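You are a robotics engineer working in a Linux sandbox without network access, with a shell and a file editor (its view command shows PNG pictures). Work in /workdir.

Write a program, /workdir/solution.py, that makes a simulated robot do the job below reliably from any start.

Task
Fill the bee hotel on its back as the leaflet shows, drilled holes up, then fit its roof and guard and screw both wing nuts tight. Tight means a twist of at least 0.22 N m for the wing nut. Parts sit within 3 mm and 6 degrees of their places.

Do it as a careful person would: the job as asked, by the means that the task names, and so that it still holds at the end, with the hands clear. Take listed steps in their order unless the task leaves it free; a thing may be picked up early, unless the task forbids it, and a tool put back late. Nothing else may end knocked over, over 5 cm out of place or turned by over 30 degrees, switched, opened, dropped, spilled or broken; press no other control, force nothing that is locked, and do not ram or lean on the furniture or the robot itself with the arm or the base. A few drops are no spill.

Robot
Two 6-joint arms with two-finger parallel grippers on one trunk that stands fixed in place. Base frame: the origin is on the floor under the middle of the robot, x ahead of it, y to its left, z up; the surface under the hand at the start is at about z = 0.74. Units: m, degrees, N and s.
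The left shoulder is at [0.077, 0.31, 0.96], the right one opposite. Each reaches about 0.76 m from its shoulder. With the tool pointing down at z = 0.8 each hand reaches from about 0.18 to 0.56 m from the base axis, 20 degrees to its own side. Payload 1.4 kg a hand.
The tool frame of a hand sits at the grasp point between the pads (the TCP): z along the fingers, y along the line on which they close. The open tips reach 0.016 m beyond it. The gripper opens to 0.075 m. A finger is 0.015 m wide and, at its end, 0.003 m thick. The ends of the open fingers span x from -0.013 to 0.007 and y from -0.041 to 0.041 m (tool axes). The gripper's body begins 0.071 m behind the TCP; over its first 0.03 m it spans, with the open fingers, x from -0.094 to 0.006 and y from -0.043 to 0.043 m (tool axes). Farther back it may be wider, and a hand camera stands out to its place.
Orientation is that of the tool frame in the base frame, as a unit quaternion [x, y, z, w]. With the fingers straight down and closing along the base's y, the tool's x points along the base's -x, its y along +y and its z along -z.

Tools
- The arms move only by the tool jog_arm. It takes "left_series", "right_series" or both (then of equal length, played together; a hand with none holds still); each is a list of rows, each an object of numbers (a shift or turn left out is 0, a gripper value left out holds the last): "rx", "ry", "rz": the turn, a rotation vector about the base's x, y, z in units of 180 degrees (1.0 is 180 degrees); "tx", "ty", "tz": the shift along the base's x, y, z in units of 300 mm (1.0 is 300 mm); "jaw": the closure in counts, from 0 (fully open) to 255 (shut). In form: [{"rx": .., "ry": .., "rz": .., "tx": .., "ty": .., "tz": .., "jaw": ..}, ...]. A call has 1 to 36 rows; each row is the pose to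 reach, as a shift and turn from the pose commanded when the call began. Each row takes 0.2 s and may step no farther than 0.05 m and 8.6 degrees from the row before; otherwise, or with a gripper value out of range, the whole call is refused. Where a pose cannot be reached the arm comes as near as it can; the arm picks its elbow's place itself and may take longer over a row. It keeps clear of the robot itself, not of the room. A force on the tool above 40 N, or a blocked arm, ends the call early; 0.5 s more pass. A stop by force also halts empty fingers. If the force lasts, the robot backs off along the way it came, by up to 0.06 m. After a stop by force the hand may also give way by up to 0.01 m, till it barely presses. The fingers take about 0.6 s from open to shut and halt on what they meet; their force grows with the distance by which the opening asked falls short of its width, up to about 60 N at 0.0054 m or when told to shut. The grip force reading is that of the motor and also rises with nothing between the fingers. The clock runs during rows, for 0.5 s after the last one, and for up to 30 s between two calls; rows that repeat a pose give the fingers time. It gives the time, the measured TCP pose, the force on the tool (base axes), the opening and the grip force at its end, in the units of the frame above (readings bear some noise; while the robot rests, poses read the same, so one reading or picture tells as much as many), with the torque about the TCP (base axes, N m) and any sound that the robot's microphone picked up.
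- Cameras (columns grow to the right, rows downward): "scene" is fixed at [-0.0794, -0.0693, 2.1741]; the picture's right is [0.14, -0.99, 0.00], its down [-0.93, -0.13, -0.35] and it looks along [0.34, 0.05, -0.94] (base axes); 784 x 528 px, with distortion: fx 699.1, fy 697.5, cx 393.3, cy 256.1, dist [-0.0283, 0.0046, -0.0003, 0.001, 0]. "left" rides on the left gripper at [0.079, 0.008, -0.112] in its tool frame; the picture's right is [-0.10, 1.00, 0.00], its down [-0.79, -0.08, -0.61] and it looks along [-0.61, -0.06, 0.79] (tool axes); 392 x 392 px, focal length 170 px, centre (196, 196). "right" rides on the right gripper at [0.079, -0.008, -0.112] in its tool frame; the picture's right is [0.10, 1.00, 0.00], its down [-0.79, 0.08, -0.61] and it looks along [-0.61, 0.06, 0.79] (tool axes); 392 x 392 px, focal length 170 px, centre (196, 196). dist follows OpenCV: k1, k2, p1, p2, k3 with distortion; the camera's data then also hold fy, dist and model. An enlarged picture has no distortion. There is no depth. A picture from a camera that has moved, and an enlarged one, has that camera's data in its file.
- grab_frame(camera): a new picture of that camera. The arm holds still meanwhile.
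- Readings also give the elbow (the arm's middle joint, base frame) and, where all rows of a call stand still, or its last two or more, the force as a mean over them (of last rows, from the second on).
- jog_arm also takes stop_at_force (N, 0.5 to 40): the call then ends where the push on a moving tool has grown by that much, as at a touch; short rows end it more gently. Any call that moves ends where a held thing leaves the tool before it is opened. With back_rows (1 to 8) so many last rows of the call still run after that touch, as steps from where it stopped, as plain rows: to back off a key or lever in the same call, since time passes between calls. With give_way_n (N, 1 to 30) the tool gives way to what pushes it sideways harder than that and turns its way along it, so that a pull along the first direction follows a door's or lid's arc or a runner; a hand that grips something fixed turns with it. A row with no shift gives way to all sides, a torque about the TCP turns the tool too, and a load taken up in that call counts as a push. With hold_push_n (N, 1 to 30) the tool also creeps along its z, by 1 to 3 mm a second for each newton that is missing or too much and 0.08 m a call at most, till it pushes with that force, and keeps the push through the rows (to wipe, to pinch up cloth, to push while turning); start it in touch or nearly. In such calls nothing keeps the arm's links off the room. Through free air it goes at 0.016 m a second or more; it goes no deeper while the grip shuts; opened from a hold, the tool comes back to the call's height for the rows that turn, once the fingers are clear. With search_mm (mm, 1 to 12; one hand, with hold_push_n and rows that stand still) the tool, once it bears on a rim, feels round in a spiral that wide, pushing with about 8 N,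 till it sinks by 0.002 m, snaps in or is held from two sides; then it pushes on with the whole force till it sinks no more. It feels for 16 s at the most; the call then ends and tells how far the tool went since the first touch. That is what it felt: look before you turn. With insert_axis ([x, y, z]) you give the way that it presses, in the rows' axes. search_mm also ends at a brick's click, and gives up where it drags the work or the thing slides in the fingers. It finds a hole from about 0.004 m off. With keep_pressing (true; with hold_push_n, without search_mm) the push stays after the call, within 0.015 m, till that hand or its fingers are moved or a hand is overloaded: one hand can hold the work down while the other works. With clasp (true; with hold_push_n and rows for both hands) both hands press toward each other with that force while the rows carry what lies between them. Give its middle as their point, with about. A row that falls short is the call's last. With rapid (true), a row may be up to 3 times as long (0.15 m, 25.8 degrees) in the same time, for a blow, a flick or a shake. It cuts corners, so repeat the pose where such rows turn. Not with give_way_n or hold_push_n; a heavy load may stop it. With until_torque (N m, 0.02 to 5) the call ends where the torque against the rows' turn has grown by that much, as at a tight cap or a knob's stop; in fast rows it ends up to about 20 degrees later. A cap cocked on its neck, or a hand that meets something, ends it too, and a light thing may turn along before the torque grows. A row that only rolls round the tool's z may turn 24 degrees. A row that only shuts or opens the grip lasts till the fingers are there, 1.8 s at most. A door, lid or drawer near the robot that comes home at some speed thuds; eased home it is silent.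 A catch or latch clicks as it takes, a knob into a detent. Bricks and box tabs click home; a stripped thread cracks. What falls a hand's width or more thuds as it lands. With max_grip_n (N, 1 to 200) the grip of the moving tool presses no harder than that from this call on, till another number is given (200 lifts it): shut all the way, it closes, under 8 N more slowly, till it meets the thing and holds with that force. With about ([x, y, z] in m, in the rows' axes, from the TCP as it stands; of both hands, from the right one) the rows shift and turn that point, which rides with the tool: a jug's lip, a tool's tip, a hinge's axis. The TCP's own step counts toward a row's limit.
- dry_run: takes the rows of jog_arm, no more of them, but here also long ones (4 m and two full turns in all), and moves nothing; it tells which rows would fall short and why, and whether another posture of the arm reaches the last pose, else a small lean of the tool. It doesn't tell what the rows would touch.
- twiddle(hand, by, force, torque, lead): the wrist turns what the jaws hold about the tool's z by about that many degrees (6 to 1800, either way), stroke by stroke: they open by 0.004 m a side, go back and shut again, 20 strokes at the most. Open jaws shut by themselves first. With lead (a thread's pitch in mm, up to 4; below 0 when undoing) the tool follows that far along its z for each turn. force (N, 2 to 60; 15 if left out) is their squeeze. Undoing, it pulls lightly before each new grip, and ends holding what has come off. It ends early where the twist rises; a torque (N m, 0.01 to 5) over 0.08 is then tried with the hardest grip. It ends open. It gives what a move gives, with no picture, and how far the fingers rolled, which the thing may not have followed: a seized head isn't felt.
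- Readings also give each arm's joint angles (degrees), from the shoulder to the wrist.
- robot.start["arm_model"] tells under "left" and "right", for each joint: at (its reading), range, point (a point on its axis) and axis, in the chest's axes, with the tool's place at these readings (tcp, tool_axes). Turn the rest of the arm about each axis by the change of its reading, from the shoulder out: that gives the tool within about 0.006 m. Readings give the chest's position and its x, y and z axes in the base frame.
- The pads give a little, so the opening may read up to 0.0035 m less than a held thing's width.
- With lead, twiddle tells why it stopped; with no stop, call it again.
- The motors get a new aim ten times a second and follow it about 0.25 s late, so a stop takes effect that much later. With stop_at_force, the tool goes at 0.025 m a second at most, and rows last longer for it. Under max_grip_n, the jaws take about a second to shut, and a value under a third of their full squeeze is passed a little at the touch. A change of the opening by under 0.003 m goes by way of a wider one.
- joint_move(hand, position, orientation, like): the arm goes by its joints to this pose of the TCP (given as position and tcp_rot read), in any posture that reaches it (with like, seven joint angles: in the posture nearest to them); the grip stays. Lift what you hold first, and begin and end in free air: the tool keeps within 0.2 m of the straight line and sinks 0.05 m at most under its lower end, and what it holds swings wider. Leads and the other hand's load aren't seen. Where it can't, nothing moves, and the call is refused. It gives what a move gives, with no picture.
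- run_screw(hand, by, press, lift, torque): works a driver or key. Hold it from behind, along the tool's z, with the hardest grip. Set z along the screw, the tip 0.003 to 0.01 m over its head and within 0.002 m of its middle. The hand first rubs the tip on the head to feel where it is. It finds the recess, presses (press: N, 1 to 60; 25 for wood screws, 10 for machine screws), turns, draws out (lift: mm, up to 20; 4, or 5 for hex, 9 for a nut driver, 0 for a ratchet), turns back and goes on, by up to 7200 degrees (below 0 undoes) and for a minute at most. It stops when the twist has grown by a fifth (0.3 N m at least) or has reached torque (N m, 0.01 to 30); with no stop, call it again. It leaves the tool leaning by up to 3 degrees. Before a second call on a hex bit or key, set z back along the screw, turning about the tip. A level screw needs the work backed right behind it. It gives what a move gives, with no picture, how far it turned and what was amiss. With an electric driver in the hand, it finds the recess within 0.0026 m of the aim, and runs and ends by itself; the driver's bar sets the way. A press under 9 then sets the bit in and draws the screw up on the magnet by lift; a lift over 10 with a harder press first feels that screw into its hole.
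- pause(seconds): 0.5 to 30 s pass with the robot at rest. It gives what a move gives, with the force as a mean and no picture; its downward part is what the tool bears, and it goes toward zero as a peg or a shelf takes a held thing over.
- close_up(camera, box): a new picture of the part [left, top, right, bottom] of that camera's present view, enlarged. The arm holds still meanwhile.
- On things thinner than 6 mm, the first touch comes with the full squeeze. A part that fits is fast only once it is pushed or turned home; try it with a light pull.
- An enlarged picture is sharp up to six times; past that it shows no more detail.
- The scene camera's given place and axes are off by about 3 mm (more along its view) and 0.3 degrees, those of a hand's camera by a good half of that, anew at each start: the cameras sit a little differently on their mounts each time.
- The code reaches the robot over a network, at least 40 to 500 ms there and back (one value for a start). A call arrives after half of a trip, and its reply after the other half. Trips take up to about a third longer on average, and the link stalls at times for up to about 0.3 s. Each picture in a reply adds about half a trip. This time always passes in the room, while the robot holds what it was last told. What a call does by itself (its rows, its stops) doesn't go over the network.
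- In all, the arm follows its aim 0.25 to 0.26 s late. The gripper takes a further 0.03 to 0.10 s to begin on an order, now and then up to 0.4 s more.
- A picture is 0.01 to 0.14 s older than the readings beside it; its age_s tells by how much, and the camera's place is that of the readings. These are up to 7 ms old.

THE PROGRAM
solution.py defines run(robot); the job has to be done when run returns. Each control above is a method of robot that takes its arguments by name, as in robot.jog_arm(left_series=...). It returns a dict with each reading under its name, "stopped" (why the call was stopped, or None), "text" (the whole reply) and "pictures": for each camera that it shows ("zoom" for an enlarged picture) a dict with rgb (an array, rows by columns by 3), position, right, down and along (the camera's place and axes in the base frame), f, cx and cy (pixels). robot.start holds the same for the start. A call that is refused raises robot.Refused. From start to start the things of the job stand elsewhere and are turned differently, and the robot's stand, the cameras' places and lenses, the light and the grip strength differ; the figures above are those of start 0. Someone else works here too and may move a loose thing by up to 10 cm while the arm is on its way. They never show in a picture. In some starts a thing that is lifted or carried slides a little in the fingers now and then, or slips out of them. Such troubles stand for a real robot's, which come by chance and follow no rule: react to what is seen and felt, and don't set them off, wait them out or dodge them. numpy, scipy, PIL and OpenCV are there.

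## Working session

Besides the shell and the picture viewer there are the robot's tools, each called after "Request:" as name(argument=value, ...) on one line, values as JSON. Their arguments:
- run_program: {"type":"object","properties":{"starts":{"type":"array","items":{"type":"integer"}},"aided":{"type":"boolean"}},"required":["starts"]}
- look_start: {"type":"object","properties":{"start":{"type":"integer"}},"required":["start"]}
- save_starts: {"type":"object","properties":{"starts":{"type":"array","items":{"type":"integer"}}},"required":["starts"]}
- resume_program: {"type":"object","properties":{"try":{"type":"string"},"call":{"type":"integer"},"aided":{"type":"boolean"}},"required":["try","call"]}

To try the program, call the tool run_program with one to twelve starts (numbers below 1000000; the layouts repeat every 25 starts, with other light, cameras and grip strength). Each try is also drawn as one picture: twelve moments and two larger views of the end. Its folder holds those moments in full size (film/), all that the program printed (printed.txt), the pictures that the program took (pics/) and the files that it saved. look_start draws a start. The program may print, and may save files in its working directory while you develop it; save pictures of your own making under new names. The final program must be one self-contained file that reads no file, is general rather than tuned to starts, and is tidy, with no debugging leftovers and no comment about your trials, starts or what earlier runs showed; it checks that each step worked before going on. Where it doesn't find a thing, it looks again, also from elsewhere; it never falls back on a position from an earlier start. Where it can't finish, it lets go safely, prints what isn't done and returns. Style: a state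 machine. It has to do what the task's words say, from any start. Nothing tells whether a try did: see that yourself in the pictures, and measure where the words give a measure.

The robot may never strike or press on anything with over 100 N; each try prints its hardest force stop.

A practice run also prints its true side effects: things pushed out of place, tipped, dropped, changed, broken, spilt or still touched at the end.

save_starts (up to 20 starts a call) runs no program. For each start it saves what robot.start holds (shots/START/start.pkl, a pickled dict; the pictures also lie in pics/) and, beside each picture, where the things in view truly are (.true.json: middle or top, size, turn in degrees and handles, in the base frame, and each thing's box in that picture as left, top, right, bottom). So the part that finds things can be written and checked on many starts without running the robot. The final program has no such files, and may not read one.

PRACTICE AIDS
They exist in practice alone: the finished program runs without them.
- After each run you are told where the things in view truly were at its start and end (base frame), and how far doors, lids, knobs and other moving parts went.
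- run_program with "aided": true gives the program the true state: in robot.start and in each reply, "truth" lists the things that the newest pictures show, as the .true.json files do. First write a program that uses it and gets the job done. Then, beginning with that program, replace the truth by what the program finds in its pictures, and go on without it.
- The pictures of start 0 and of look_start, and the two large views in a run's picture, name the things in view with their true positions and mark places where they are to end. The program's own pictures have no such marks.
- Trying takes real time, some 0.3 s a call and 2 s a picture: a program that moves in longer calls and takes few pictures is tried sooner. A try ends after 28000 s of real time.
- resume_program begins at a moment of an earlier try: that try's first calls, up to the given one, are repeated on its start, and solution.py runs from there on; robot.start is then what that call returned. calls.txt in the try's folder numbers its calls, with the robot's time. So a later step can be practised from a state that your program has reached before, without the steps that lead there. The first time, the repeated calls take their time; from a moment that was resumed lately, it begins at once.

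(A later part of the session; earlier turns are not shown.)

```bash
cd /workdir; cat src/scout.py
```

```text
from calib import *
from planner import *

PARK, STILL = (0.22, 60, 0, 1.12), 6
CASE_STATIONS = [(0.32, -35, 5, 1.08), (0.34, -25, 20, 1.1), (0.28, -50, 12, 1.1)]
CALIBRATION_VIEWS = [(0.27, 15, -25, -60), (0.3, 35, -20, 45), (0.26, 10, 0, 0), (0.32, 40, 0, 0), (0.3, 35, 20, -45),
                     (0.27, 15, 25, 60)]
SURVEY_STATIONS = ([(0.15, azimuth, 10, 1.09) for azimuth in (40, 5, -30, -62)]
                   + [(0.31, azimuth, 10, 1.07) for azimuth in (-50, -20, 10, 35)]
                   + [(0.39, azimuth, 27, 1.04) for azimuth in (15, -10, -35)])
TILES = [(0, 0, 196, 196), (98, 0, 294, 196), (196, 0, 392, 196)]
SIGHTS = np.array([Z] + [turn(Z, way) @ turn(Y, slant) @ Z for slant in (18, 35, 50) for way in range(0, 360, 30)])
HOTEL_LEVELS = tuple(TABLE + vec(FLOOR, PEG_TOP, RIM - 0.001, RIM + GUARD_PLATE))
PLAUSIBLE, SURE = 0.5, 0.62


class Crew:
    """The two arms, of which one works while the other is parked, or comes over as a helper to look."""

    def __init__(self, robot, world):
        self.world, self.arms = world, [Arm(robot, side) for side in ARM_BASE]
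        self.active = self.helper = None

    def idle(self):
        return next(arm for arm in self.arms if arm is not self.active)

    def busy(self):
        """The working hand and its load, as things in the other arm's way."""
        return [Thing(WRIST, self.active.T), *(Thing(self.active.load.thing.kind, body.T) for body in self.active.held())]

    def send(self, arm, q, rest=0, gap=None):
        arm.sync(sum(each.stops for each in self.arms))
        way = self.world.route(arm, q, gap, self.busy() if arm is self.helper else ())
        if way is None:
            raise Setback("there is no free way for the arm")
        arm.travel(way, rest, gap)

    def summon(self, q):
        self.helper = self.idle()
        self.send(self.helper, q, STILL)

    def dismiss(self):
        if self.helper is not None:
            self.send(self.helper, self.helper.station(*PARK))
        self.helper = None

    def nearest(self, point):
        return min(self.arms, key=lambda arm: norm(point - ARM_BASE[arm.side]) - 0.05 * (arm is self.active))

    def go(self, arm, q, rest=0, gap=None):
        self.dismiss()
        if self.active is not arm:
            self.park()
        self.active = arm
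        self.send(arm, q, rest, gap)

    def park(self):
        if self.active is not None:
            self.go(self.active, self.active.station(*PARK))
        self.active = None


def viewpoints(world, arm, body, distance, count, axis=None, more=()):
    """Joint angles from which the camera sees the body well, each from another side; the first looks along the axis."""
    azimuth = heading(body.middle - ARM_BASE[arm.side])
    turns = np.array([turn(turn(Z, azimuth) @ X, side) @ tool_axes(azimuth, lean, roll)
                      for lean in range(0, 61, 10) for side in (-25, 0, 25) for roll in (-50, 0, 50)])
    right, down, along = np.moveaxis(-SIGHTS @ turns @ arm.camera[:3, :3], -1, 0)
    which, sight = np.nonzero((np.abs(right) < 0.45 * along) & (np.abs(down + 0.58 * along) < 0.22 * along))
    which, sight, further = np.tile(which, 4), np.tile(sight, 4), np.repeat([0, 0.04, 0.09, 0.16], len(which))
    eyes = body.middle + SIGHTS[sight] * (distance + further)[:, None]
    hands = shifted(np.array([pose(R) for R in turns])[which], eyes - turns[which] @ arm.camera[:3, 3])
    q, probes = arm.joints(hands), apply(body.T, some(body.shape.points, 24))
    others = [other for other in (*world.solids(), *more) if other is not body]
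    hidden = np.array([np.any([other.hides(body.middle + distance * way, probes, 0) for other in others
                               if norm(other.middle - body.middle) < other.shape.radius + 0.1] or [probes[:, 0] < 0], 0).mean()
                       for way in SIGHTS])
    cost = 14 * further + 5 * hidden[sight] + excess(-joint_margin(q), -10, 6) + np.abs(q - arm.q).max(1) / 90
    cost += stretch(q)
    cost[(joint_margin(q) < 3) | (lowest(hands, arm.spheres()) < UNSEEN_TOP + 0.012)] = np.inf
    usable = np.flatnonzero(np.isfinite(cost))
    if len(usable):
        cost[usable[gaps(hands[usable], arm.spheres()[::3], [*world.without(), *more]).min(1) < 0.025]] = np.inf
    chosen, wish = [], 0 if axis is None else 12 * (1 - np.abs(SIGHTS[sight] @ axis))
    while len(chosen) < count and np.isfinite(cost).any():
        best = np.argmin(cost + (0 if chosen else wish))
        if more and world.route(arm, q[best], more=more) is None:
            cost[sight == sight[best]] = np.inf
            continue
        chosen.append(q[best])
        cost += 40 * (SIGHTS[sight] @ SIGHTS[sight[best]] - math.cos(math.radians(36))).clip(0)
    return chosen


def case_in(view, expected=()):
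    """The empty case, wherever the picture shows it in the middle of the table; the arm may still be uncalibrated."""
    def fitted(guess):
        prior = spread(0.02, 0.012, 3, 5)
        return fit_edges([view], CASE.shape, guess, prior, 0.004, start=fit_edges([view], CASE.shape, guess, prior, 0.009).T)

    suggested = Finder([view], vec(0.15, -0.35), vec(0.8, 0.35), 0.004).suggestions(CASE, [], 4)
    guesses = [*expected, *(T @ pose(turn(Z, yaw)) for _, T in suggested for yaw in range(0, 360, 90))]
    best = Fit(CASE.shape, np.eye(4))
    for _ in range(3):
        best = max([best, *map(fitted, guesses)], key=lambda fit: fit.quality)
        if best.quality > 0.76:
            break
        guesses = [best.T @ pose(turn(Z, yaw), 0.014 * way) for yaw in (0, 180) for way in (0 * X, X, -X, Y, -Y, Z, -Z)]
    return fit_edges([view], CASE.shape, best.T, spread(0.02, 0.02, 5, 5), 0.002)


def shows_holes(view, thing, height):
    """Whether the thing's end face at this height has small dark spots."""
    x, y = np.meshgrid(*[np.arange(-0.025, 0.025, 0.001)] * 2)
    pixels = view.project(apply(thing.T, np.stack([x, y, 0 * x + height], -1))).astype(np.float32)
    face = cv2.remap(view.rgb.mean(2).astype(np.float32), pixels, None, cv2.INTER_LINEAR) + 3
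    inside = thing.shape.distance(np.stack([x.ravel(), y.ravel(), np.full(x.size, LENGTH / 2)], 1)) < -0.003
    return (face < 0.7 * cv2.morphologyEx(face, cv2.MORPH_CLOSE, np.ones((11, 11)))).ravel()[inside].mean() > 0.04


class Scout:
    """Takes the pictures and keeps the world up to date with them."""

    def __init__(self, crew):
        self.crew, self.world, self.surveys, self.dismissed = crew, crew.world, 0, []

    def sightings(self, arm):
        for station in CASE_STATIONS:
            self.crew.go(arm, arm.station(*station), STILL)
            first = case_in(arm.look())
            if first.quality > PLAUSIBLE:
                break
        else:
            raise Setback("the case is not in sight")
        found, case = [], Body(CASE.shape, first.T)
        for aspect in CALIBRATION_VIEWS:
            q = viewpoint(arm, case.middle, *aspect)
            if q is not None:
                self.crew.go(arm, q, STILL)
                view = arm.look(case.middle, 0.3)
                fit = case_in(view, [case.T])
                if fit.quality > 0.68:
                    found.append(Sighting(arm, view, fit))
                    case.T = calibrate(found)[0]
        return found

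    def calibrate(self):
        """Learn both arms' errors from pictures of the case."""
        found = [sighting for arm in self.crew.arms for sighting in self.sightings(arm)]
        found = max(([s for s in found if s.case[:3, 0] @ one.case[:3, 0] > 0.97] for one in found), key=len, default=[])
        case, misfits = calibrate(found) if found else (None, [])
        if any(sum(s.arm is arm and misfit < 2.5 for s, misfit in zip(found, misfits)) < 4 for arm in self.crew.arms):
            raise Setback("the pictures of the case disagree")
        self.world.things.append(Thing(CASE, case))

    def survey(self, wanted):
        """Look over the whole table, each time from other places, and find the fixtures and the loose things anew."""
        world, views = self.world, []
        self.dismissed = self.dismissed if self.surveys % 2 else []
        change = vec(0.02, 7, 0, -0.015) * (0, 1, -1)[self.surveys % 3]
        self.surveys += 1
        for arm in sorted(self.crew.arms, key=lambda arm: arm is not self.crew.active):
            for station in SURVEY_STATIONS:
                self.crew.go(arm, arm.station(*(station + change)), STILL, FULL_GAP)
                views += [arm.crop(tile) for tile in TILES]
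        finder = Finder(views)
        kept = FIXED if len(world.hotel()) > 1 else (TRUNK,)
        small = [thing for kind in wanted if kind not in (GUARD, ROOF) for thing in world.loose(kind)]
        world.things = [thing for thing in world.things if thing.kind in kept] + world.hotel()
        self.find_hotel(finder)
        for kind in (BENCH, LEAFLET, BOARD):
            if world.one(kind) is None:
                found = finder.sole(kind, world.known())
                if found is None or found.quality < 0.25:
                    raise Setback(f"the {kind.name} is not in sight")
                world.things += [found, Thing(COUNTER, levelled(found.T, TABLE))] if kind is BENCH else [found]
        self.gather(finder, wanted)
        for thing in small:
            free = all(other.distance(thing.middle[None])[0] > 0.005 for other in world.solids())
            if free and world.missing(wanted)[thing.kind] and self.inspect(self.crew.nearest(thing.middle), thing):
                world.things.append(thing)

    def gather(self, finder, wanted):
        """Add the missing things that the pictures show on the table or the hotel, then look closely at other specks."""
        world, middle = self.world, self.world.one(CASE).middle[:2]
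        self.add(finder, wanted)
        for thing in world.loose(GUARD) + world.loose(ROOF):
            if thing.quality < SURE and not self.inspect(self.crew.nearest(thing.middle), thing):
                world.forget(thing)
        if world.missing(wanted) and len(world.hotel()) > 1:
            self.add(Finder(finder.views, middle - 0.13, middle + 0.13), wanted, HOTEL_LEVELS)
        looks = 2 + sum(world.missing(wanted).values())
        for point in finder.specks(world.known()) if world.missing(wanted) else ():
            explained = any(thing.distance(point[None])[0] < 0.0085 for thing in world.known())
            explained |= any(norm((point - speck)[:2]) < 0.015 for speck in self.dismissed)
            if looks and world.missing(wanted) and not explained:
                looks, count = looks - 1, len(world.things)
                self.add(self.pictures(self.crew.nearest(point), Body(NUT.shape, pose(p=point)), 3, 0.13), wanted)
                self.dismissed += [point] * (len(world.things) == count)

    def add(self, finder, wanted, supports=(TABLE, TRAY)):
        """Add what the pictures show of the things that are still missing."""
        world = self.world
        for kind in (GUARD, ROOF):
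            found = finder.sole(kind, world.known(), 8) if world.missing(wanted)[kind] and TABLE in supports else None
            if found is not None and found.quality > 0.35:
                world.things.append(found)
        small = {kind: count for kind, count in world.missing(wanted).items() if kind not in (GUARD, ROOF)}
        world.things += finder.small(small, world.known(), supports)

    def pictures(self, arm, body, count, size, axis=None):
        views = []
        for q in viewpoints(self.world, arm, body, 0.165 + 0.4 * size, count, axis):
            self.crew.go(arm, q, STILL)
            views.append(arm.look(body.middle, size))
        return Finder(views, body.middle[:2] - size / 2, body.middle[:2] + size / 2)

    def search(self, body, wanted):
        """Look for the missing things around the place where one was last."""
        self.gather(self.pictures(self.crew.nearest(body.middle), body, 4, 2 * body.shape.radius + 0.25), wanted)

    def inspect(self, arm, thing):
        """Look closely at a loose thing, and at which end is drilled; False if it isn't there."""
        axis = thing.T[:3, 2].copy()
        finder = self.pictures(arm, thing, 2, 2 * thing.shape.radius + 0.05, axis if abs(axis[2]) < 0.5 else None)
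        found = finder.again(thing, self.world.known(thing))
        if found.quality < PLAUSIBLE:
            return False
        thing.T, thing.quality = found.T, 1.0
        if thing.kind in DRILLED:
            facing = [unit(view.eye - thing.middle) @ thing.T[:3, 2] for view in finder.views]
            k = np.argmax(np.abs(facing))
            if abs(facing[k]) < 0.35:
                raise Setback(f"no end of the {thing.kind.name} was in view")
            if shows_holes(finder.views[k], thing, LENGTH * (facing[k] > 0)) != (facing[k] > 0):
                thing.T = thing.T @ END_OVER_END
        return True

    def find_hotel(self, finder):
        landmark = self.world.landmark()
        found = finder.again(landmark, self.world.known(*self.world.hotel()), self.world.hotel())
        if found.quality > 0.4:
            self.world.move(landmark, found.T)
        return found.quality > 0.4

    def search_hotel(self, arm):
        if not self.find_hotel(self.pictures(arm, self.world.landmark(), 3, 0.45)):
            raise Setback("the case is not in sight")

    def glance(self, arm, thing):
        """Correct a loose thing's pose from where the hand is; False if it isn't there."""
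        view, others = arm.look(thing.middle, 2 * thing.shape.radius + 0.03), self.world.solids(thing)
        prior = spread(0.005, 0.0012, 0.8, 4, pivot=thing.middle - thing.T[:3, 3])
        fit = fit_edges([view], thing.shape, thing.T, prior, 0.002, others, sweep(view, thing, others, 0.008))
        if fit.quality > PLAUSIBLE:
            self.world.move(thing, fit.T)
        return fit.quality > PLAUSIBLE

    def hotel_in(self, view, more):
        landmark = self.world.landmark()
        guess = Body(landmark.shape, landmark.T if landmark.tilted else levelled(landmark.T, landmark.support))
        others, prior = self.world.solids(landmark) + more, spread(0.008, 0.003, 0.6, 2)

        def fitted(start):
            rough = fit_edges([view], guess.shape, guess.T, prior, 0.004, others, start)
            return fit_edges([view], guess.shape, guess.T, prior, 0.002, others, rough.T)

        return max(fitted(guess.T), fitted(sweep(view, guess, others, 0.012)), key=lambda fit: fit.quality)

    def see_hotel(self, arm):
        """Correct the hotel's pose from where the hand is; False if it isn't there."""
        landmark = self.world.landmark()
        fit = self.hotel_in(arm.look(landmark.middle, 0.25), arm.held())
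        if fit.quality > PLAUSIBLE:
            self.world.move(landmark, fit.T)
        return fit.quality > PLAUSIBLE

    def side_views(self, arm):
        """The other arm's picture of the load over the hotel, if it gets one. The hotel in it tells where it was taken."""
        crew, landmark, busy = self.crew, self.world.landmark(), self.crew.busy()
        helper, views = crew.idle(), []
        for q in viewpoints(self.world, helper, busy[-1], 0.25, 1, arm.T[:3, 1], busy):
            try:
                crew.summon(q)
            except Setback as trouble:
                print(f"no view from the side: {trouble}")
                break
            view = helper.look((landmark.middle + 2 * busy[-1].middle) / 3, 0.26)
            fit = self.hotel_in(view, [arm.body, busy[-1]])
            view.T = landmark.T @ inv(fit.T) @ view.T
            edge_on = busy[-1].kind in DIVIDERS and abs(unit(view.eye - busy[-1].middle) @ arm.T[:3, 1]) < 0.2
            if fit.quality > PLAUSIBLE and visible_edges(view, busy[-1], [arm.body])[2] > 0.15 and not edge_on:
                views.append(view)
        crew.dismiss()
        return views

    def see_load(self, arm, beside=()):
        """Measure how the load lies in the fingers; True if it has slid.

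        The hand's own camera sees a slide poorly: without a view from the side it has to fit clearly better."""
        load, body = arm.load, arm.held()[0]
        views, others = [arm.look(body.middle, 2.3 * body.shape.radius + 0.01), *beside], self.world.solids() + [arm.body]
        pivot, slack = -arm.T[:3, :3] @ load.gripped[:3, 3], [0] + [0.001] * len(beside)

        def fitted(hold, give):
            skew = 0.6 * len(views)
            prior = spread((0.001 * give, 0.0015), 0.001 * give, (skew, 0.7 * give * len(views)), skew, arm.T[:3, :3], pivot)
            fit = fit_edges(views, body.shape, arm.T @ hold, prior, 0.002 + 0.001 * give, others, slack=slack)
            return fit_edges(views, body.shape, arm.T @ hold, prior, 0.0015, others, fit.T, slack)

        down = arm.T[:3, :3].T @ -Z * (1, 0, 1)
        holds = [load.gripped @ pose(turn(Z, spin)) for spin in (0, -11, 11, -22, 22)[:5 if load.thing.kind is NUT else 1]]
        fits = [fitted(hold, 1) for hold in holds]
        k = np.argmax([fit.quality - 0.06 * bool(k) for k, fit in enumerate(fits)])
        still = fits[k]
        slid = max((fitted(pose(turn(Y, tilt), depth * down) @ holds[k], 3) for depth in (0, 0.005, 0.01)
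                    for tilt in (0, -7, 7, -14, 14)[:5 if beside else 3]), key=lambda fit: fit.quality)
        margin = 0.01 if beside else 0.2 if load.thing.kind in DIVIDERS else 0.07
        best = slid if slid.quality > max(still.quality + margin, PLAUSIBLE) else still
        load.T = inv(arm.T) @ best.T
        if beside and best.quality > PLAUSIBLE:
            load.gripped = load.T
        return best is slid

    def see_part(self, view, part):
        """The best match for a fitted part at or above its seat; a nut may be at any turn, and cocked on its stud."""
        others, reach = self.world.solids(part), 0.003 if part.kind is LOG else 0.002

        def worth(fit):
            return fit.quality - 4 * abs(fit.middle[2] - part.middle[2])

        def best(steps, turns, prior, way=Z):
            starts = [shifted(part.T, step * way) @ turned(np.eye(4), R, part.shape.middle) for step in steps for R in turns]
            return max((fit_edges([view], part.shape, start, prior, reach, others) for start in starts), key=worth)

        if part.kind is not NUT:
            found = [best((0, 0.005, 0.01, 0.015, 0.02, 0.026), [UPRIGHT], spread(0.001, 0.003, 1.5, 1))]
            if part.kind is LOG:
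                along = self.world.one(CASE).T[:3, 0]
                found.append(best(np.linspace(-0.006, 0.006, 5), [UPRIGHT], spread(0.003, 0.0005, 0.3, 1), along))
            return max(found, key=worth)
        spins = [turn(Z, spin) for spin in range(0, 180, 15)]
        found = best((0.001, 0.005, 0.009, 0.013), spins, spread(0.001, 0.003, 1.5, 8))
        if found.quality < 0.55:
            tilts = [spin @ turn(axis, 20) for spin in spins for axis in (X, -X, Y, -Y)]
            cocked = best((0.005, 0.009), tilts, spread(0.0015, 0.003, 5, 8))
            found = cocked if cocked.quality > found.quality + 0.08 else found
        return found

    def see_hooked(self, views, pipe):
        """The best match for a pipe that has caught on top of its peg and leans away from there."""
        peg, others = vec(*pipe.middle[:2], TABLE + PEG_TOP), self.world.solids(pipe)

        def fitted(start, reach):
            prior = spread(0.005, 0.004, 8, 1, pivot=peg - start[:3, 3])
            return fit_edges(views, pipe.shape, start, prior, reach, others, slack=reach / 4)

        rough = [fitted(pose(turn(turn(Z, way) @ X, tilt), peg - depth * Z), 0.007)
                 for tilt, depth in ((12, 0.002), (24, 0.003), (36, 0.005), (48, 0.002)) for way in range(0, 360, 20)]
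        rough.sort(key=lambda fit: -fit.quality)
        return max((fitted(fitted(fit.T, 0.007).T, 0.003) for fit in rough[:8]), key=lambda fit: fit.quality)

    def check_seat(self, arm, part, highest):
        """A fitted part as it is seen, None if it isn't. Other sides are looked at unless it is plainly down."""
        def down(fit):
            return fit.middle[2] - part.middle[2] <= highest

        found, views, least = [], [], 0.9 * PLAUSIBLE
        arm.play([arm.aim] * 3)
        near = self.see_hotel(arm)
        if not near:
            self.search_hotel(arm)
        for q in [None] * near + viewpoints(self.world, arm, part, 0.2 + part.shape.radius, 3 - near):
            if q is not None:
                self.crew.go(arm, q, STILL)
                before = part.T
                if not self.see_hotel(arm):
                    continue
                for earlier in (*views, *found):
                    earlier.T = part.T @ inv(before) @ earlier.T
            views.append(arm.look(part.middle, 2.3 * part.shape.radius + (0.02 if q is None else 0.04)))
            found.append(self.see_part(views[-1], part))
            if found[-1].quality > (least if part.kind is NUT else 0.6) and down(found[-1]):
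                return found[-1]
        if part.kind in PIPES and views:
            found.append(self.see_hooked(views, part))
        found = [fit for fit in found if fit.quality > least]
        return max(found, key=lambda fit: fit.quality + 0.1 * down(fit), default=None)
```

```bash
cd /workdir; cat src/planner.py
```

```text
from world import *

HOVER, LOOK_HEIGHT = 0.04, 0.011
SPARE_GAPS, RELEASE_GAP = (0.022, 0.011), 0.009
REGRIP_COST, MISFIT_COST = 9.0, 2.0
SMALL = 0.035
MEETING, PASSING_GAP, BACKED_OFF = vec(0.37, 0, 0.96), 0.035, pose(p=-0.045 * Z)
COMPARTMENTS = [(a * 0.055, b * 0.045, 0) for a in (-1, 1) for b in (-1, 1)]
FEET = CASE.shape.spheres[CASE.shape.spheres[:, 2] < 0.02] + (0, 0, 0.001, 0)
CASE_RIM = some(CASE.shape.points[CASE.shape.points[:, 2] == RIM], 80)
EAVES = placed(ROOF_PLACE.T, ROOF.shape.spheres[ROOF.shape.spheres[:, 2] < 0.02])


class Goals:
    """Poses at which a thing may be let go, with what each costs and the things that lie in its way."""

    def __init__(self, poses, costs, place=None, blockers=None):
        self.poses, self.costs, self.place = np.array(poses).reshape(-1, 4, 4), np.array(costs, float), place
        self.blockers = blockers or [[]] * len(self.costs)

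    def best(self, count, bias):
        chosen = cheapest(self.costs + bias, count)
        return Goals(self.poses[chosen], self.costs[chosen], self.place, [self.blockers[k] for k in chosen])


class Transfer:
    """One pick and one release. `frame` is the thing's own frame turned by a symmetry, `hand` the tool's pose in it."""

    def __init__(self, arm, thing, grip, frame, hand, gap, release):
        self.arm, self.thing, self.grip, self.frame, self.hand, self.gap = arm, thing, grip, frame, hand, gap
        self.release, self.cost, self.blockers = release, release.cost, list(release.blockers)

    @property
    def T(self):
        return self.thing.T @ self.frame @ self.hand


class Release:
    """Where a held thing is to be let go: in its place, or on the table when that is None."""

    def __init__(self, cost=np.inf, T=None, place=None, gap=None, blockers=()):
        self.cost, self.T, self.place, self.gap, self.blockers = cost, T, place, gap, blockers


def way_out(hands):
    """The direction in which open fingers leave a thing: upward, along their pads."""
    closing = hands[..., :3, 1]
    up = Z - closing * closing[..., 2:]
    return up / np.linalg.norm(up, axis=-1, keepdims=True).clip(1e-6)


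def lean_of(hands):
    return np.degrees(np.arccos(np.clip(-hands[..., 2, 2], -1, 1)))


def stretch(q):
    """The cost of a nearly straight elbow, with which the hand is least sure."""
    return excess(-np.nan_to_num(q[..., 2]), -WELL_BENT, 5)


def strain(arm, hands, lift, easy_lean, most_lean):
    """What each tool pose costs the arm, which also has to reach it lifted; infinite where it can't."""
    cost, lean = np.full(hands.shape[:-2], np.inf), lean_of(hands)
    keep = lean < most_lean
    q = arm.joints(hands[keep])
    margin = np.minimum(joint_margin(q), joint_margin(arm.joints(shifted(hands[keep], lift * Z))))
    effort = excess(-margin, -14, 7) + stretch(q) + (q[:, 5] / 150) ** 2 + (lean[keep] / easy_lean) ** 2
    cost[keep] = np.where(margin > 2.5, effort, np.inf)
    return cost


def blindness(arm, hand):
    """What it costs that the roof, held with the tool at `hand` in its frame, hides the case from the camera."""
    roof = Body(ROOF.shape, shifted(ROOF_PLACE.T, (ROOF_PLACE.entry + LOOK_HEIGHT) * Z))
    hidden = roof.hides((roof.T @ hand @ arm.camera)[:3, 3], CASE_RIM, 0.006)
    return excess(hidden.mean(), 0.45, 0.04)


def cheapest(costs, count):
    order = np.argsort(costs, axis=None)[:count]
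    return order[np.isfinite(costs.ravel()[order])]


class Planner:
    """Chooses the arm, the grip and the goal for the next move of a thing."""

    def __init__(self, world, arms):
        self.world, self.arms, self.failures = world, arms, []
        self.settled = self.covered = None

    def shun(self, hand):
        """Make poses like this one, at which a step has failed, dearer."""
        self.failures.append(hand)

    def shunned(self, hands):
        cost = np.zeros(hands.shape[:-2])
        for failed in self.failures:
            near = np.linalg.norm(hands[..., :3, 3] - failed[:3, 3], axis=-1) < 0.025
            cost += 2.0 * near * ((hands[..., :3, :3] * failed[:3, :3]).sum((-1, -2)) > 2.85)
        return cost

    def vacancy(self, place, *but):
        """What the room costs a part in its place, and the loose things that would first have to go."""
        seat = shifted(self.world.one(CASE).T @ place.T, 0.003 * Z)
        others = [other for other in self.world.without(*but, *self.world.hotel()) if other.kind is not TRUNK]
        cost, blockers = self.world.crowding(seat[None], place.kind.shape.spheres, others, roomy=0.004)
        return cost[0], [other for other in blockers[0] if other.kind not in FIXED]

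    def insertions(self, thing, place):
        seat, (cost, blockers) = self.world.one(CASE).T @ place.T, self.vacancy(place, thing)
        poses = [shifted(seat, height * Z) @ same for height in place.releases for same in place.turns]
        heights = np.array(place.releases)
        costs = np.repeat(cost + 60 * heights + excess(heights, place.catches[-1] - 0.0035, 0.002), len(place.turns))
        return Goals(poses, costs, place, [blockers] * len(poses))

    def rests(self, arm, thing):
        """Ways to set a thing down: upright, or if need be lying with its top toward the arm."""
        kind, poses, costs = thing.kind, [], []
        tilts = (0, -17, 17, -29, 29, -34, 34) if kind is NUT else (0,)
        standing = [(turn(X, tilt), range(0, 360, 15), REGRIP_COST + (tilt / 15) ** 2) for tilt in tilts]
        lying = [(R @ same, None, 2.5 * REGRIP_COST) for R, _, _ in kind.postures[1:] for same in (UPRIGHT, turn(Z, 180))]
        for postures in (standing, lying):
            radius = max((np.linalg.norm(((kind.shape.corners - kind.shape.middle) @ R.T)[:, :2], axis=1).max()
                          for R, _, _ in postures), default=0)
            for spot, spot_cost in self.world.spots(arm, thing, min(radius, SMALL), 6 if radius < SMALL else 40) if postures else ():
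                for R, yaws, cost in postures:
                    facing = heading(ARM_BASE[arm.side] - spot) - heading(R[:, 2])
                    for yaw in yaws or facing + np.arange(-45, 46, 15):
                        poses.append(kind.resting(turn(Z, yaw) @ R, *spot))
                        costs.append(cost + spot_cost)
        goals = Goals(poses, costs)
        if poses and kind.shape.radius > 1.5 * SMALL:
            others = self.world.without(thing)
            room = gaps(shifted(goals.poses, 0.003 * Z), kind.shape.spheres, others + self.world.reserved)
            room[:, :len(others)] += FAR_OFF * np.array([other.kind in GROUND for other in others]) * (room[:, :len(others)] > 0)
            goals.costs += np.where(room.min(1) > 0.006, REGRIP_COST + excess(-room.min(1), -0.02, 0.008), np.inf)
        return goals

    def pick_costs(self, arm, thing):
        """The tool poses for each grip, symmetry and skew, and what each costs before looking at the room."""
        kind = thing.kind
        hands = thing.T @ kind.symmetries[:, None] @ np.array([grip.skewed for grip in kind.grips])[:, None]
        costs = strain(arm, hands, 0.03, 35, 60 if kind in DIVIDERS else 80) + self.shunned(hands)
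        costs += (SKEWS / 9) ** 2 + (SKEWS != 0)
        return hands, costs + np.array([grip.cost for grip in kind.grips])[:, None, None]

    def roof_costs(self, poses):
        """For each pose of the case, the strain of bringing the roof there; it is too large to be set down on the way."""
        best = np.full(len(poses), 30.0 * len(self.world.loose(ROOF)))
        for roof in self.world.loose(ROOF):
            for arm in self.arms:
                picks = self.pick_costs(arm, roof)[1].min((1, 2)) + [blindness(arm, grip.T) for grip in ROOF.grips]
                usable = cheapest(picks, 60)
                hands = poses[:, None] @ ROOF_PLACE.T @ np.array([grip.T for grip in ROOF.grips])[usable]
                costs = picks[usable] + strain(arm, hands, ROOF_PLACE.entry + LOOK_HEIGHT + 0.015, 15, 30)
                best = np.minimum(best, costs.min(1, initial=np.inf))
        return best

    def overhang(self, poses, spheres):
        """How far the spheres reach over the table's front edge at each pose."""
        return TABLE_FRONT - carried(inv(self.world.one(BENCH).T) @ poses, spheres[:, :3])[..., 0].min(-1)

    def footing(self, poses, outline):
        """What the room costs the case at each pose, and the small things that would first have to go.

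        The outline has to keep clear of the large things."""
        others = self.world.without(*self.world.hotel())
        large = [other for other in others if other.kind in (*GROUND, LEAFLET, ROOF, GUARD)]
        small = [other for other in others if other not in large and other.kind not in FIXED]
        costs, blockers = [], []
        for part in np.array_split(poses, len(poses) // 100 + 1) if len(poses) else ():
            firm, soft = gaps(part, outline, large).min(1), gaps(part, FEET, small, 0.05)
            costs += list(np.where(firm > 0.004, excess(-firm, -0.02, 0.009), np.inf)
                          + np.where(soft < 0.015, 6.0, excess(-soft, -0.05, 0.025)).sum(1))
            blockers += [[small[k] for k in np.flatnonzero(row)] for row in soft < 0.015]
        return np.array(costs), blockers

    def site_goals(self, poses):
        """How well the case would stand at the poses for the rest of the job."""
        def farthest(side, points):
            return np.linalg.norm(carried(poses, points)[..., :2] - ARM_BASE[side][:2], axis=-1).max(-1)

        cost = excess(farthest("left", COMPARTMENTS), 0.46, 0.04) + excess(farthest("right", COMPARTMENTS), 0.48, 0.06)
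        cost += excess(farthest("right", [(0, 0.125, 0)]), 0.47, 0.04)
        for stud in (vec(STUD_X, 0, 0), vec(-STUD_X, 0, 0)):
            cost += excess(np.minimum(*(farthest(side, [stud]) for side in ARM_BASE)), 0.43, 0.015)
        cost += excess(self.overhang(poses, FEET), -0.025, 0.012) + excess(self.overhang(poses, EAVES), -0.005, 0.02)
        room, blockers = self.footing(poses, np.vstack([FEET, EAVES]))
        roof = np.concatenate([self.roof_costs(part) for part in np.array_split(poses, len(poses) // 100 + 1)])
        return Goals(poses, cost + room + roof, None, blockers)

    def sites(self):
        """The best poses for the case in the lane between the tray and the parts board."""
        case, bench = self.world.one(CASE), self.world.one(BENCH)
        lane = [(x, y, 0) for x in np.arange(-0.11, 0.03, 0.015) for y in np.arange(-0.345, -0.23, 0.015)]
        turns = np.array([turn(Z, heading(bench.T[:, 0]) + yaw) for yaw in range(0, 360, 30)])
        poses = np.array([pose(R, (*point[:2], TABLE)) for R in turns for point in apply(bench.T, lane)])
        return self.site_goals(poses).best(60, 1 - poses[:, :3, 0] @ case.T[:3, 0])

    def refuges(self):
        """Free poses near the case that keep it off the balls in `covered`, where something has to be got at."""
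        case, steps = self.world.one(CASE), np.arange(-0.16, 0.161, 0.016)
        poses = np.array([pose(turn(Z, heading(case.T[:, 0]) + yaw), (*(case.T[:2, 3] + (x, y)), TABLE))
                          for x in steps for y in steps for yaw in (0, -30, 30, -60, 60)])
        beyond = np.abs((self.covered[:, :3] - poses[:, None, :3, 3]) @ poses[:, :3, :3]) - CASE.shape.half
        poses = poses[(beyond.max(2) > self.covered[:, 3]).all(1) & (self.overhang(poses, FEET) < -0.01)]
        room, blockers = self.footing(poses, FEET)
        return Goals(poses, room, None, blockers).best(60, 30 * np.linalg.norm(poses[:, :3, 3] - case.T[:3, 3], axis=1))

    def better_sites(self):
        """The sites to which the case should be moved; None if it may stay, which holds until it is found elsewhere.

        A tilted case has something under its raised side."""
        case = self.world.one(CASE)
        if case.tilted:
            sole = placed(case.T, FEET * (1, 1, 0, 0))
            self.covered = sole[sole[:, 2] > TABLE + 0.6 * (sole[:, 2].max() - TABLE)] + (0, 0, 0, 0.01)
        if self.covered is not None:
            return self.refuges()
        if self.settled is None or norm(difference(case.T, self.settled) * np.repeat([1, 0.1], 3)) > 0.02:
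            sites, bother = self.sites(), 4 if self.world.hotel() == [case] else 15
            if sites.costs.min(initial=np.inf) + bother < self.site_goals(case.T[None]).costs[0]:
                return sites
            self.settled = case.T
        return None

    def goal_strain(self, arm, goals, hand):
        """The cost of each goal for a thing held with the tool at `hand` in its frame, before looking at the room."""
        hands = goals.poses @ hand
        costs = goals.costs + self.shunned(hands)
        if arm.load is not None:
            costs += (3 - (hands[:, :3, :3] * arm.T[:3, :3]).sum((1, 2))) / 8
            costs += 0 if goals.place is None else MISFIT_COST * arm.load.misfits
        if goals.place is None:
            return costs + strain(arm, hands, HOVER, 35, 70)
        if goals.place is ROOF_PLACE:
            costs += blindness(arm, hand)
        return costs + strain(arm, hands, goals.place.entry + LOOK_HEIGHT, 15, 33)

    def release(self, arm, thing, hand, width, options):
        """The best of the goals for a thing held with the tool at `hand` in its frame."""
        best = Release()
        others = self.world.without(*self.world.hotel()) if thing.kind is CASE else self.world.without(thing)
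        for goals in options:
            costs = self.goal_strain(arm, goals, hand)
            chosen = cheapest(costs, 100)
            if len(chosen) and costs[chosen[0]] < best.cost:
                gap = min(width + (RELEASE_GAP if goals.place or thing.kind is NUT else SPARE_GAPS[0]), FULL_GAP)
                crowding, blockers = self.world.crowding(goals.poses[chosen] @ hand, arm.spheres(gap), others,
                                                         roomy=0.005 if goals.place else ROOMY)
                if arm.load is not None:
                    crowding[[bool(goals.blockers[k] + row) for k, row in zip(chosen, blockers)]] = np.inf
                k = np.argmin(costs[chosen] + crowding)
                if costs[chosen[k]] + crowding[k] < best.cost:
                    best = Release(costs[chosen[k]] + crowding[k], goals.poses[chosen[k]], goals.place, gap,
                                   goals.blockers[chosen[k]] + blockers[k])
        return best

    def transfer(self, arm, thing, options, limit):
        """The cheapest pick and release by this arm, if there is one under the limit."""
        kind, best = thing.kind, None
        hands, picks = self.pick_costs(arm, thing)
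        bounds = picks.min((1, 2))
        for k in np.flatnonzero(bounds < limit):
            bounds[k] += min(self.goal_strain(arm, goals, kind.grips[k].T).min(initial=np.inf) for goals in options)
        for k in np.argsort(bounds):
            if bounds[k] >= limit:
                break
            grip, chosen = kind.grips[k], cheapest(picks[k], 60)
            release = self.release(arm, thing, grip.T, grip.width, options)
            for gap in sorted({min(grip.width + spare, FULL_GAP) for spare in SPARE_GAPS}, reverse=True):
                if release.cost + picks[k].min() >= limit:
                    break
                crowding, blockers = self.world.crowding(hands[k].reshape(-1, 4, 4)[chosen], arm.spheres(gap), self.world.without(), thing)
                costs = picks[k].ravel()[chosen] + crowding + release.cost
                j = np.argmin(costs)
                if costs[j] < limit:
                    same, skew = divmod(chosen[j], len(SKEWS))
                    best = Transfer(arm, thing, grip, kind.symmetries[same], grip.skewed[skew], gap, release)
                    best.cost = limit = costs[j]
                    best.blockers += blockers[j]
        return best

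    def meeting(self, giver, taker):
        """How one arm passes its load to the other: the load's pose in the air, the new grip and that hand's pose on it."""
        def effort(arm, hands):
            return strain(arm, hands, 0.03, 50, 85) + excess(-MIRROR[arm.side] * hands[..., 1, 2], -0.5, 0.2)

        kind, hold = giver.load.thing.kind, inv(giver.load.T)
        grips = [(grip, same @ grip.T) for grip in kind.grips if grip.width < giver.load.width for same in kind.symmetries]
        hands = np.array([hand for _, hand in grips])
        poses = np.array([pose(turn(Z, yaw) @ turn(X, tilt) @ turn(Y, pitch), MEETING) for yaw in range(0, 360, 15)
                          for tilt in (-60, -45, -30, 30, 45, 60) for pitch in (-25, 0, 25)])
        room = gaps(hands, taker.spheres(PASSING_GAP), [Body(WRIST.shape, hold), Body(giver.body.shape, hold)], 0.04).min(1)
        costs = effort(giver, poses @ hold)[:, None] + effort(taker, poses[:, None] @ hands) + excess(-room, -0.04, 0.01)
        costs += self.shunned(poses[:, None] @ hands) + [grip.cost for grip, _ in grips]
        for k in cheapest(costs, 40):
            T, (grip, hand) = poses[k // len(grips)], grips[k % len(grips)]
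            start = taker.joints(T @ hand @ BACKED_OFF)
            if self.world.route(taker, start, PASSING_GAP, [Thing(WRIST, T @ hold), Thing(kind, T)]) is not None:
                self.shun(T @ hand)
                return T, grip, hand
        raise Setback(f"the {kind.name} can't be passed to the other hand")

    def options(self, arm, thing, place, sites):
        """The goals for a thing: its place, if that is due, and spots on the table; for the case, its sites."""
        if thing.kind is CASE:
            return [sites]
        return ([self.insertions(thing, place)] if place else []) + [self.rests(arm, thing)]

    def best(self, things, place=None, sites=None):
        """The cheapest transfer of any of the things, by either arm."""
        best = None
        pairs = [(norm((thing.middle - ARM_BASE[arm.side])[:2]), thing, arm) for thing in things for arm in self.arms]
        pairs = sorted((entry for entry in pairs if entry[0] < 0.79), key=lambda entry: abs(entry[0] - 0.35))
        for direct in (True, False) if place else (False,):
            for _, thing, arm in pairs:
                limit = best.cost if best else 200.0
                if direct or limit > REGRIP_COST + 2:
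                    options = [self.insertions(thing, place)] if direct else self.options(arm, thing, None, sites)
                    best = self.transfer(arm, thing, options, limit) or best
        return best
```

```bash
cd /workdir; cat src/world.py src/job.py
```

```text
from find import *
from arm import *
import collections

TOUCHING, ROOMY, FAR_OFF = 0.002, 0.012, 0.03
BLOCKER_COST = 15.0
UNSEEN_TOP = TABLE + 0.078
PROBE, SEATED = 0.008, 0.003


def gaps(poses, spheres, bodies, most=FAR_OFF):
    """For each pose of the spheres, their least distance to each body, up to `most`."""
    centres = carried(poses, spheres[:, :3]).reshape(-1, 3)
    radii = np.tile(spheres[:, 3], len(poses))
    low, high, reach = centres.min(0), centres.max(0), most + spheres[:, 3].max()
    found = np.full((len(poses), len(bodies)), most)
    for k, body in enumerate(bodies):
        if norm(body.middle - body.middle.clip(low, high)) < body.shape.radius + reach:
            local = body.local(centres)
            near = np.flatnonzero((np.abs(local - body.shape.middle) - body.shape.half).max(1) < radii + most)
            for part in np.array_split(near, len(near) // 8000 + 1) if len(near) else ():
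                np.minimum.at(found[:, k], part // len(spheres), body.shape.distance(local[part]) - radii[part])
    return found


def lowest(poses, spheres):
    return (carried(poses, spheres[:, :3])[..., 2] - spheres[:, 3]).min(-1)


class World:
    """All that is known of the table: the things on it and the room between them."""

    def __init__(self):
        self.things = [Thing(TRUNK, np.eye(4))]
        self.in_hand, self.reserved = [], []

    def one(self, kind):
        return next((thing for thing in self.things if thing.kind is kind), None)

    def loose(self, kind):
        return [thing for thing in self.things if thing.kind is kind and thing.seat is None]

    def hotel(self):
        """The case and the parts fitted to it."""
        return [thing for thing in self.things if thing.kind is CASE or thing.seat is not None]

    def landmark(self):
        """The piece by which the hotel is seen best."""
        return next((part for part in self.hotel() if part.kind is GUARD), self.one(CASE))

    def missing(self, wanted):
        return wanted - collections.Counter(thing.kind for thing in self.things if thing.seat is None)

    def offset(self, body, place):
        """How far the body's middle is from where it would be in this place, along the place's axes."""
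        return apply(inv(self.one(CASE).T @ place.T), body.middle) - body.shape.middle

    def occupant(self, place):
        """The loose thing that has got into this place already; a nut need only be on its stud."""
        for thing in self.loose(place.kind):
            x, y, z = self.offset(thing, place)
            upright = (abs(thing.T[2, 2]) if thing.kind in PIPES else thing.T[2, 2]) > 0.9
            near = math.hypot(x, y) < (0.01 if thing.kind is LOG else 0.004)
            if upright and near and abs(z) < (place.entry if thing.kind is NUT else SEATED):
                return thing
        return None

    def without(self, *things):
        """What stands on the table, but for these things."""
        return [thing for thing in self.things if thing not in things and thing not in self.in_hand]

    def known(self, *but):
        return self.without(self.one(TRUNK), *but)

    def solids(self, *but):
        """The things that can hide others."""
        return [thing for thing in self.known(*but) if thing.kind not in GROUND]

    def take(self, thing):
        self.in_hand = self.hotel() if thing.kind is CASE else [thing]

    def put(self, thing, T):
        self.in_hand = []
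        self.move(thing, T)

    def fit(self, thing, seat):
        thing.seat = seat
        self.put(thing, self.one(CASE).T @ seat)

    def forget(self, thing):
        self.in_hand, thing.seat = [], None
        self.things = self.without(thing)

    def reserve(self, site):
        """Keep the room free that the case and its roof take at this pose."""
        self.reserved = [Body(CASE.shape, site), Body(ROOF.shape, site @ ROOF_PLACE.T)]

    def move(self, thing, T):
        """Note a thing's new pose; the parts of the hotel go together."""
        case = self.one(CASE)
        if thing.seat is not None:
            thing, T = case, T @ inv(thing.seat)
        thing.T = T
        for part in self.things:
            if part.seat is not None:
                part.T = case.T @ part.seat

    def sunk(self, thing):
        """How far a thing has been seen below what it rests on; the hand that saw it is off by as much."""
        foot = thing.corners[np.argmin(thing.corners[:, 2])]
        raised = any((np.abs(slab.local(foot)[:2]) < np.subtract(TRAY_HALF, 0.004)).all()
                     for slab in self.things if slab.kind in GROUND)
        return float(np.clip((TRAY if raised else TABLE) - thing.bottom, 0, 0.006))

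    def crowding(self, poses, spheres, others, target=None, roomy=ROOMY):
        """What it costs to be at each pose among the others, and which loose ones would first have to go.

        The thing to be gripped may be approached very closely, and the table and the tray may be grazed."""
        room = np.column_stack([gaps(poses, spheres, others, roomy), lowest(poses, spheres) - TABLE])
        sunk = 0.0 if target is None else self.sunk(target)
        room += (2 * TOUCHING + sunk) * np.array([other.kind in GROUND for other in others] + [True])
        room += TOUCHING * np.array([other is target for other in others] + [False])
        stays = np.array([other.kind in (*FIXED, CASE) or other.seat is not None or other is target for other in others] + [True])
        blocked = room < TOUCHING
        cost = excess(-room.clip(TOUCHING), -roomy, 0.45 * roomy).sum(1) + BLOCKER_COST * blocked.sum(1)
        cost[(blocked & stays).any(1)] = np.inf
        return cost, [[others[k] for k in np.flatnonzero(row)] for row in blocked[:, :-1]]

    def spots(self, arm, thing, radius, count):
        """Level, free places in easy reach of the arm where a thing of this radius can be set down, with their costs."""
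        x, y = np.meshgrid(np.arange(0.2, 0.64, 0.012), np.arange(-0.72, 0.72, 0.012))
        points = np.stack([x.ravel(), y.ravel(), np.full(x.size, TABLE)], 1)
        away = np.linalg.norm((points - ARM_BASE[arm.side])[:, :2], axis=1)
        x, y, _ = self.one(BENCH).local(points).T
        keep = (np.abs(away - 0.41) < 0.17) & (np.minimum(x - TABLE_FRONT, np.minimum(TABLE_LEFT - y, y - TABLE_RIGHT)) > radius + 0.03)
        points, cost = points[keep], excess(np.abs(away[keep] - 0.37), 0.03, 0.05)
        ground = [other for other in self.things if other.kind in GROUND]
        for slab in ground:
            points[(np.abs(slab.local(points)[:, :2]) < np.subtract(TRAY_HALF, radius + PROBE)).all(1), 2] = TRAY
        steps = np.linspace(-radius, radius, round(radius / PROBE) + 2)
        disc = np.array([(a, b, PROBE + 0.001, PROBE) for a in steps for b in steps if math.hypot(a, b) < radius + PROBE])
        poses = shifted(np.eye(4), points)
        cost[gaps(poses, disc, ground, 0.001).min(1) < 0] = np.inf
        others = [other for other in self.solids(thing) if other.seat is None] + self.reserved
        room = gaps(poses, vec(0, 0, 0.01, radius)[None], others, 0.07).min(1)
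        cost += np.where(room > 0.015, excess(-room, -0.07, 0.025), np.inf)
        found = []
        while len(found) < count and np.isfinite(cost).any():
            best = np.argmin(cost)
            found.append((points[best], cost[best]))
            cost[np.linalg.norm(points - points[best], axis=1) < 0.045] = np.inf
        return found

    def route(self, arm, goal, gap=None, more=()):
        """Corners of a way for the arm to these joint angles: up, across above everything, and down. None if there is none."""
        if joint_margin(goal) < -1:
            return None
        spheres, others = arm.outline(max(arm.gap, gap or 0)), [*self.without(), *more]
        level = TABLE + 0.03 if self.one(CASE) in self.in_hand else UNSEEN_TOP
        middle = arm.station(0.3, -MIRROR[arm.side] * heading(arm.tool((arm.q + goal) / 2)[:3, 3] - ARM_BASE[arm.side]), 20, 1.12)
        for height in level + np.arange(0.008, 0.16, 0.015):
            up, down = rise(arm, arm.q, spheres, height), rise(arm, goal, spheres, height)[::-1]
            for detour in ([], [middle]):
                poses = np.array([arm.tool(q) for q in joint_steps([up[-1], *detour, down[0]])])
                room = gaps(poses, spheres, others)
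                needed = [min(0.018, room[0, k] - 0.002, room[-1, k] - 0.002) if other.kind in (*FIXED, WRIST) else 0.018
                          for k, other in enumerate(others)]
                if lowest(poses, spheres).min() > level and (room > needed).all():
                    return up[1:] + detour + down
        return None


def rise(arm, q, spheres, height):
    """Joint angles from q straight up till the spheres are above the height; the hand leans out where it has to."""
    corners, T = [q], arm.tool(q)
    across = cross(unit((T[:3, 3] - ARM_BASE[arm.side]) * (1, 1, 0)), Z)
    while lowest(T, spheres) < height - 0.001:
        T = shifted(T, min(0.025, height - lowest(T, spheres)) * Z)
        poses = np.array([turned(T, turn(across, lean), T[:3, 3]) for lean in range(0, 25, 3)])
        reached = np.flatnonzero(joint_margin(arm.joints(poses)) > 1.5)
        if not len(reached):
            break
        T = poses[reached[0]]
        corners.append(arm.joints(T))
    return corners
from handle import *
import enum

MOST_SETBACKS, MOST_SURVEYS, MOST_MOVES = 12, 4, 16
CENTRED = 0.0028


class State(enum.Enum):
    START = enum.auto()
    CALIBRATE = enum.auto()
    SURVEY = enum.auto()
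    CHOOSE = enum.auto()
    INSPECT = enum.auto()
    PICK = enum.auto()
    CARRY = enum.auto()
    HAND_OVER = enum.auto()
    VERIFY = enum.auto()
    SCREW = enum.auto()
    SEARCH = enum.auto()
    RECOVER = enum.auto()
    FINISH = enum.auto()
    END = enum.auto()


class Job:
    """The state machine. Each state is a method of its name that does one step and gives the next state."""

    def __init__(self, robot):
        self.robot, self.world = robot, World()
        self.crew = Crew(robot, self.world)
        self.scout = Scout(self.crew)
        self.handler = Handler(self.crew, self.scout)
        self.planner = Planner(self.world, self.crew.arms)
        self.places, self.tries = list(PLACES), collections.Counter()
        self.state, self.resume = State.START, None
        self.thing = self.transfer = self.release = self.sites = self.lost = None

    def run(self):
        while self.state is not State.END:
            try:
                self.state = getattr(self, self.state.name.lower())()
            except (Setback, self.robot.Refused) as trouble:
                self.state = self.setback(trouble)

    def spent(self, what, most):
        """Count one more try of this sort for the part that is due; True once there were too many."""
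        self.tries[what] += 1
        return self.tries[what] > most

    def setback(self, trouble):
        print(f"{self.state.name.lower()}: {trouble}")
        if self.state is State.FINISH:
            return State.END
        if self.state is not State.RECOVER:
            self.resume = self.state
        arm = self.crew.active
        if isinstance(trouble, Slip):
            body, arm.load, place = arm.held()[0], None, self.places[0]
            if self.thing.kind is place.kind and norm(self.world.offset(body, place)[:2]) < 0.01:
                self.world.fit(self.thing, place.T)
            else:
                self.lose(body)
        elif self.state is State.PICK:
            self.planner.shun(self.transfer.T)
        elif self.state is State.CARRY and self.release is not None:
            self.planner.shun(self.release.T @ inv(arm.load.T) if arm.load else arm.T)
        return State.FINISH if self.spent("setbacks", MOST_SETBACKS) else State.RECOVER

    def lose(self, body):
        """The thing in work is not where it was taken to be; `body` is where it was last."""
        self.lost = Body(body.shape, shifted(body.T, (TABLE + 0.02 - body.middle[2]) * Z))
        if self.thing.kind is CASE:
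            self.world.put(self.thing, levelled(body.T, TABLE))
        else:
            self.world.forget(self.thing)
        return State.SEARCH

    def wanted(self):
        return collections.Counter(place.kind for place in self.places)

    def fitted(self):
        """The state that follows when the part that is due is in its place."""
        return State.SCREW if self.thing.kind is NUT else State.VERIFY

    def advance(self):
        self.thing = None
        self.places.pop(0)
        self.tries.clear()
        return State.CHOOSE if self.places else State.FINISH

    def start(self):
        for arm in self.crew.arms:
            try:
                arm.jump(arm.station(*PARK))
            except self.robot.Refused:
                self.crew.go(arm, arm.station(*PARK))
        return State.CALIBRATE

    def calibrate(self):
        self.scout.calibrate()
        return State.SURVEY

    def survey(self):
        if self.spent("surveys", MOST_SURVEYS):
            return State.FINISH
        self.planner.covered = None
        self.scout.survey(self.wanted())
        return State.CHOOSE

    def search(self):
        if self.thing.kind is CASE:
            self.scout.search_hotel(self.crew.nearest(self.lost.middle))
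        else:
            self.scout.search(self.lost, self.wanted())
        self.lost = None
        return State.SURVEY if self.world.missing(self.wanted())[self.thing.kind] else State.CHOOSE

    def plan(self, things):
        """The next transfer toward the part that is due: of the case, of that part, or of something in the way."""
        case, self.sites = self.world.one(CASE), self.planner.better_sites()
        transfer = self.sites and self.planner.best([case], sites=self.sites)
        self.world.reserve(transfer.release.T if transfer else case.T)
        if transfer is None:
            self.sites, place = None, self.places[0]
            things = things or self.planner.vacancy(place)[1][:1] or self.world.loose(place.kind)
            transfer = self.planner.best(things, place if all(thing.kind is place.kind for thing in things) else None)
        for _ in range(3):
            if transfer is not None and transfer.blockers:
                transfer = self.planner.best(transfer.blockers[:1])
        return transfer if transfer is not None and not transfer.blockers else None

    def choose(self):
        if self.spent("moves", MOST_MOVES):
            return State.FINISH
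        world, place = self.world, self.places[0]
        self.thing = world.occupant(place)
        if self.thing is not None:
            world.fit(self.thing, place.T)
            return self.fitted()
        large = [kind for kind in (ROOF, GUARD) if world.missing(self.wanted())[kind]]
        self.transfer = None if large else self.plan(None)
        if self.transfer is None:
            case = world.one(CASE)
            beside = [(*thing.middle, 0.05) for thing in world.loose(place.kind)
                      if 0.08 < norm(case.local(thing.middle)[:2]) < 0.16]
            if beside and self.tries["surveys"] and not self.spent("refuges", 1):
                self.planner.covered = np.array(beside)
                return State.CHOOSE
            return State.SURVEY
        self.thing = self.transfer.thing
        return State.INSPECT

    def inspect(self):
        if self.thing.kind is CASE:
            self.scout.search_hotel(self.transfer.arm)
        elif not self.scout.inspect(self.transfer.arm, self.thing):
            return self.lose(self.thing)
        self.transfer = self.plan([self.thing] if self.thing.kind is self.places[0].kind else None)
        return State.PICK if self.transfer is not None and self.transfer.thing is self.thing else State.CHOOSE

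    def pick(self):
        if not self.handler.approach(self.transfer):
            self.planner.shun(self.transfer.T)
            return State.CHOOSE
        self.handler.grasp(self.transfer)
        return State.CARRY

    def carry(self):
        arm, self.release = self.crew.active, None
        if self.spent("carries", 2 * MOST_MOVES):
            return State.FINISH
        if self.thing.kind in DIVIDERS and arm.load.width == LENGTH:
            return State.HAND_OVER
        due = self.thing.kind is self.places[0].kind and self.sites is None
        options = self.planner.options(arm, self.thing, self.places[0] if due else None, self.sites)
        release = self.planner.release(arm, self.thing, inv(arm.load.T), arm.load.width, options)
        if release.T is None:
            raise Setback(f"there is no place for the {self.thing.kind.name}")
        self.release = release
        if release.place is not None:
            return self.fitted() if self.handler.insert(arm, release) else State.CARRY
        if not self.handler.set_down(arm, release):
            return State.CARRY
        return State.SURVEY if self.thing.kind is CASE and self.planner.covered is not None else State.CHOOSE

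    def hand_over(self):
        """A divider that was picked up flat is stood up by passing it to the other hand."""
        self.handler.hand_over(*self.planner.meeting(self.crew.active, self.crew.idle()))
        return State.CARRY

    def verify(self):
        """See that the part is right down in its place. A nut has been felt to be tight, which counts for more."""
        part = self.thing
        seen = self.scout.check_seat(self.crew.active, part, SEATED)
        if seen is None:
            return self.advance() if part.kind is NUT else self.lose(part)
        if seen.middle[2] - part.middle[2] <= SEATED:
            offset = self.world.offset(seen, self.places[0])[:2]
            if part.kind is LOG and norm(offset) > CENTRED and not self.spent("centrings", 3):
                self.handler.centre(part, offset)
                return State.VERIFY
            return self.advance()
        print(f"The {part.kind.name} does not seem right down.")
        if part.kind is NUT:
            return self.advance() if self.spent("tightenings", 1) else State.SCREW
        part.T, part.seat = seen.T, None
        return State.CHOOSE

    def screw(self):
        return State.VERIFY if self.handler.screw(self.thing) else self.lose(self.thing)

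    def recover(self):
        """Free the hand and draw it up, then take up the work again."""
        arm = self.crew.active
        if arm is not None:
            if arm.load is None:
                arm.open(min(arm.gap + RELEASE_GAP, FULL_GAP))
            else:
                arm.shut(arm.load.thing.kind.squeeze)
            up = rise(arm, arm.q, arm.outline(), UNSEEN_TOP + 0.02)
            arm.play(arm.timed([arm.command(q) for q in up], 0.25))
            if arm.load is not None:
                return State.CARRY
        if self.lost is not None:
            return State.SEARCH
        if self.thing is not None and self.thing.seat is not None:
            return self.fitted()
        return self.resume if self.resume in (State.START, State.CALIBRATE, State.SURVEY) else State.CHOOSE

    def finish(self):
        """Report what is left to do, put down what is still in the hand, and clear the table of the arms."""
        left = ", ".join(f"{count} x {kind.name}" for kind, count in self.wanted().items())
        print(f"Not done: {left}." if left else "The bee hotel is filled, and its roof, guard and nuts are on.")
        arm = self.crew.active
        if arm is not None and arm.load is not None:
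            thing = arm.load.thing
            options = self.planner.options(arm, thing, None, self.sites)
            release = self.planner.release(arm, thing, inv(arm.load.T), arm.load.width, options)
            if release.T is None or not self.handler.set_down(arm, release):
                arm.glide(arm.T, shifted(arm.T, (TABLE - arm.held()[0].bottom) * Z), 0.03)
                self.handler.let_go(arm, min(arm.gap + RELEASE_GAP, FULL_GAP), HOVER)
        elif arm is not None:
            arm.open(min(arm.gap + RELEASE_GAP, FULL_GAP))
        self.crew.park()
        return State.END


def run(robot):
    Job(robot).run()
```

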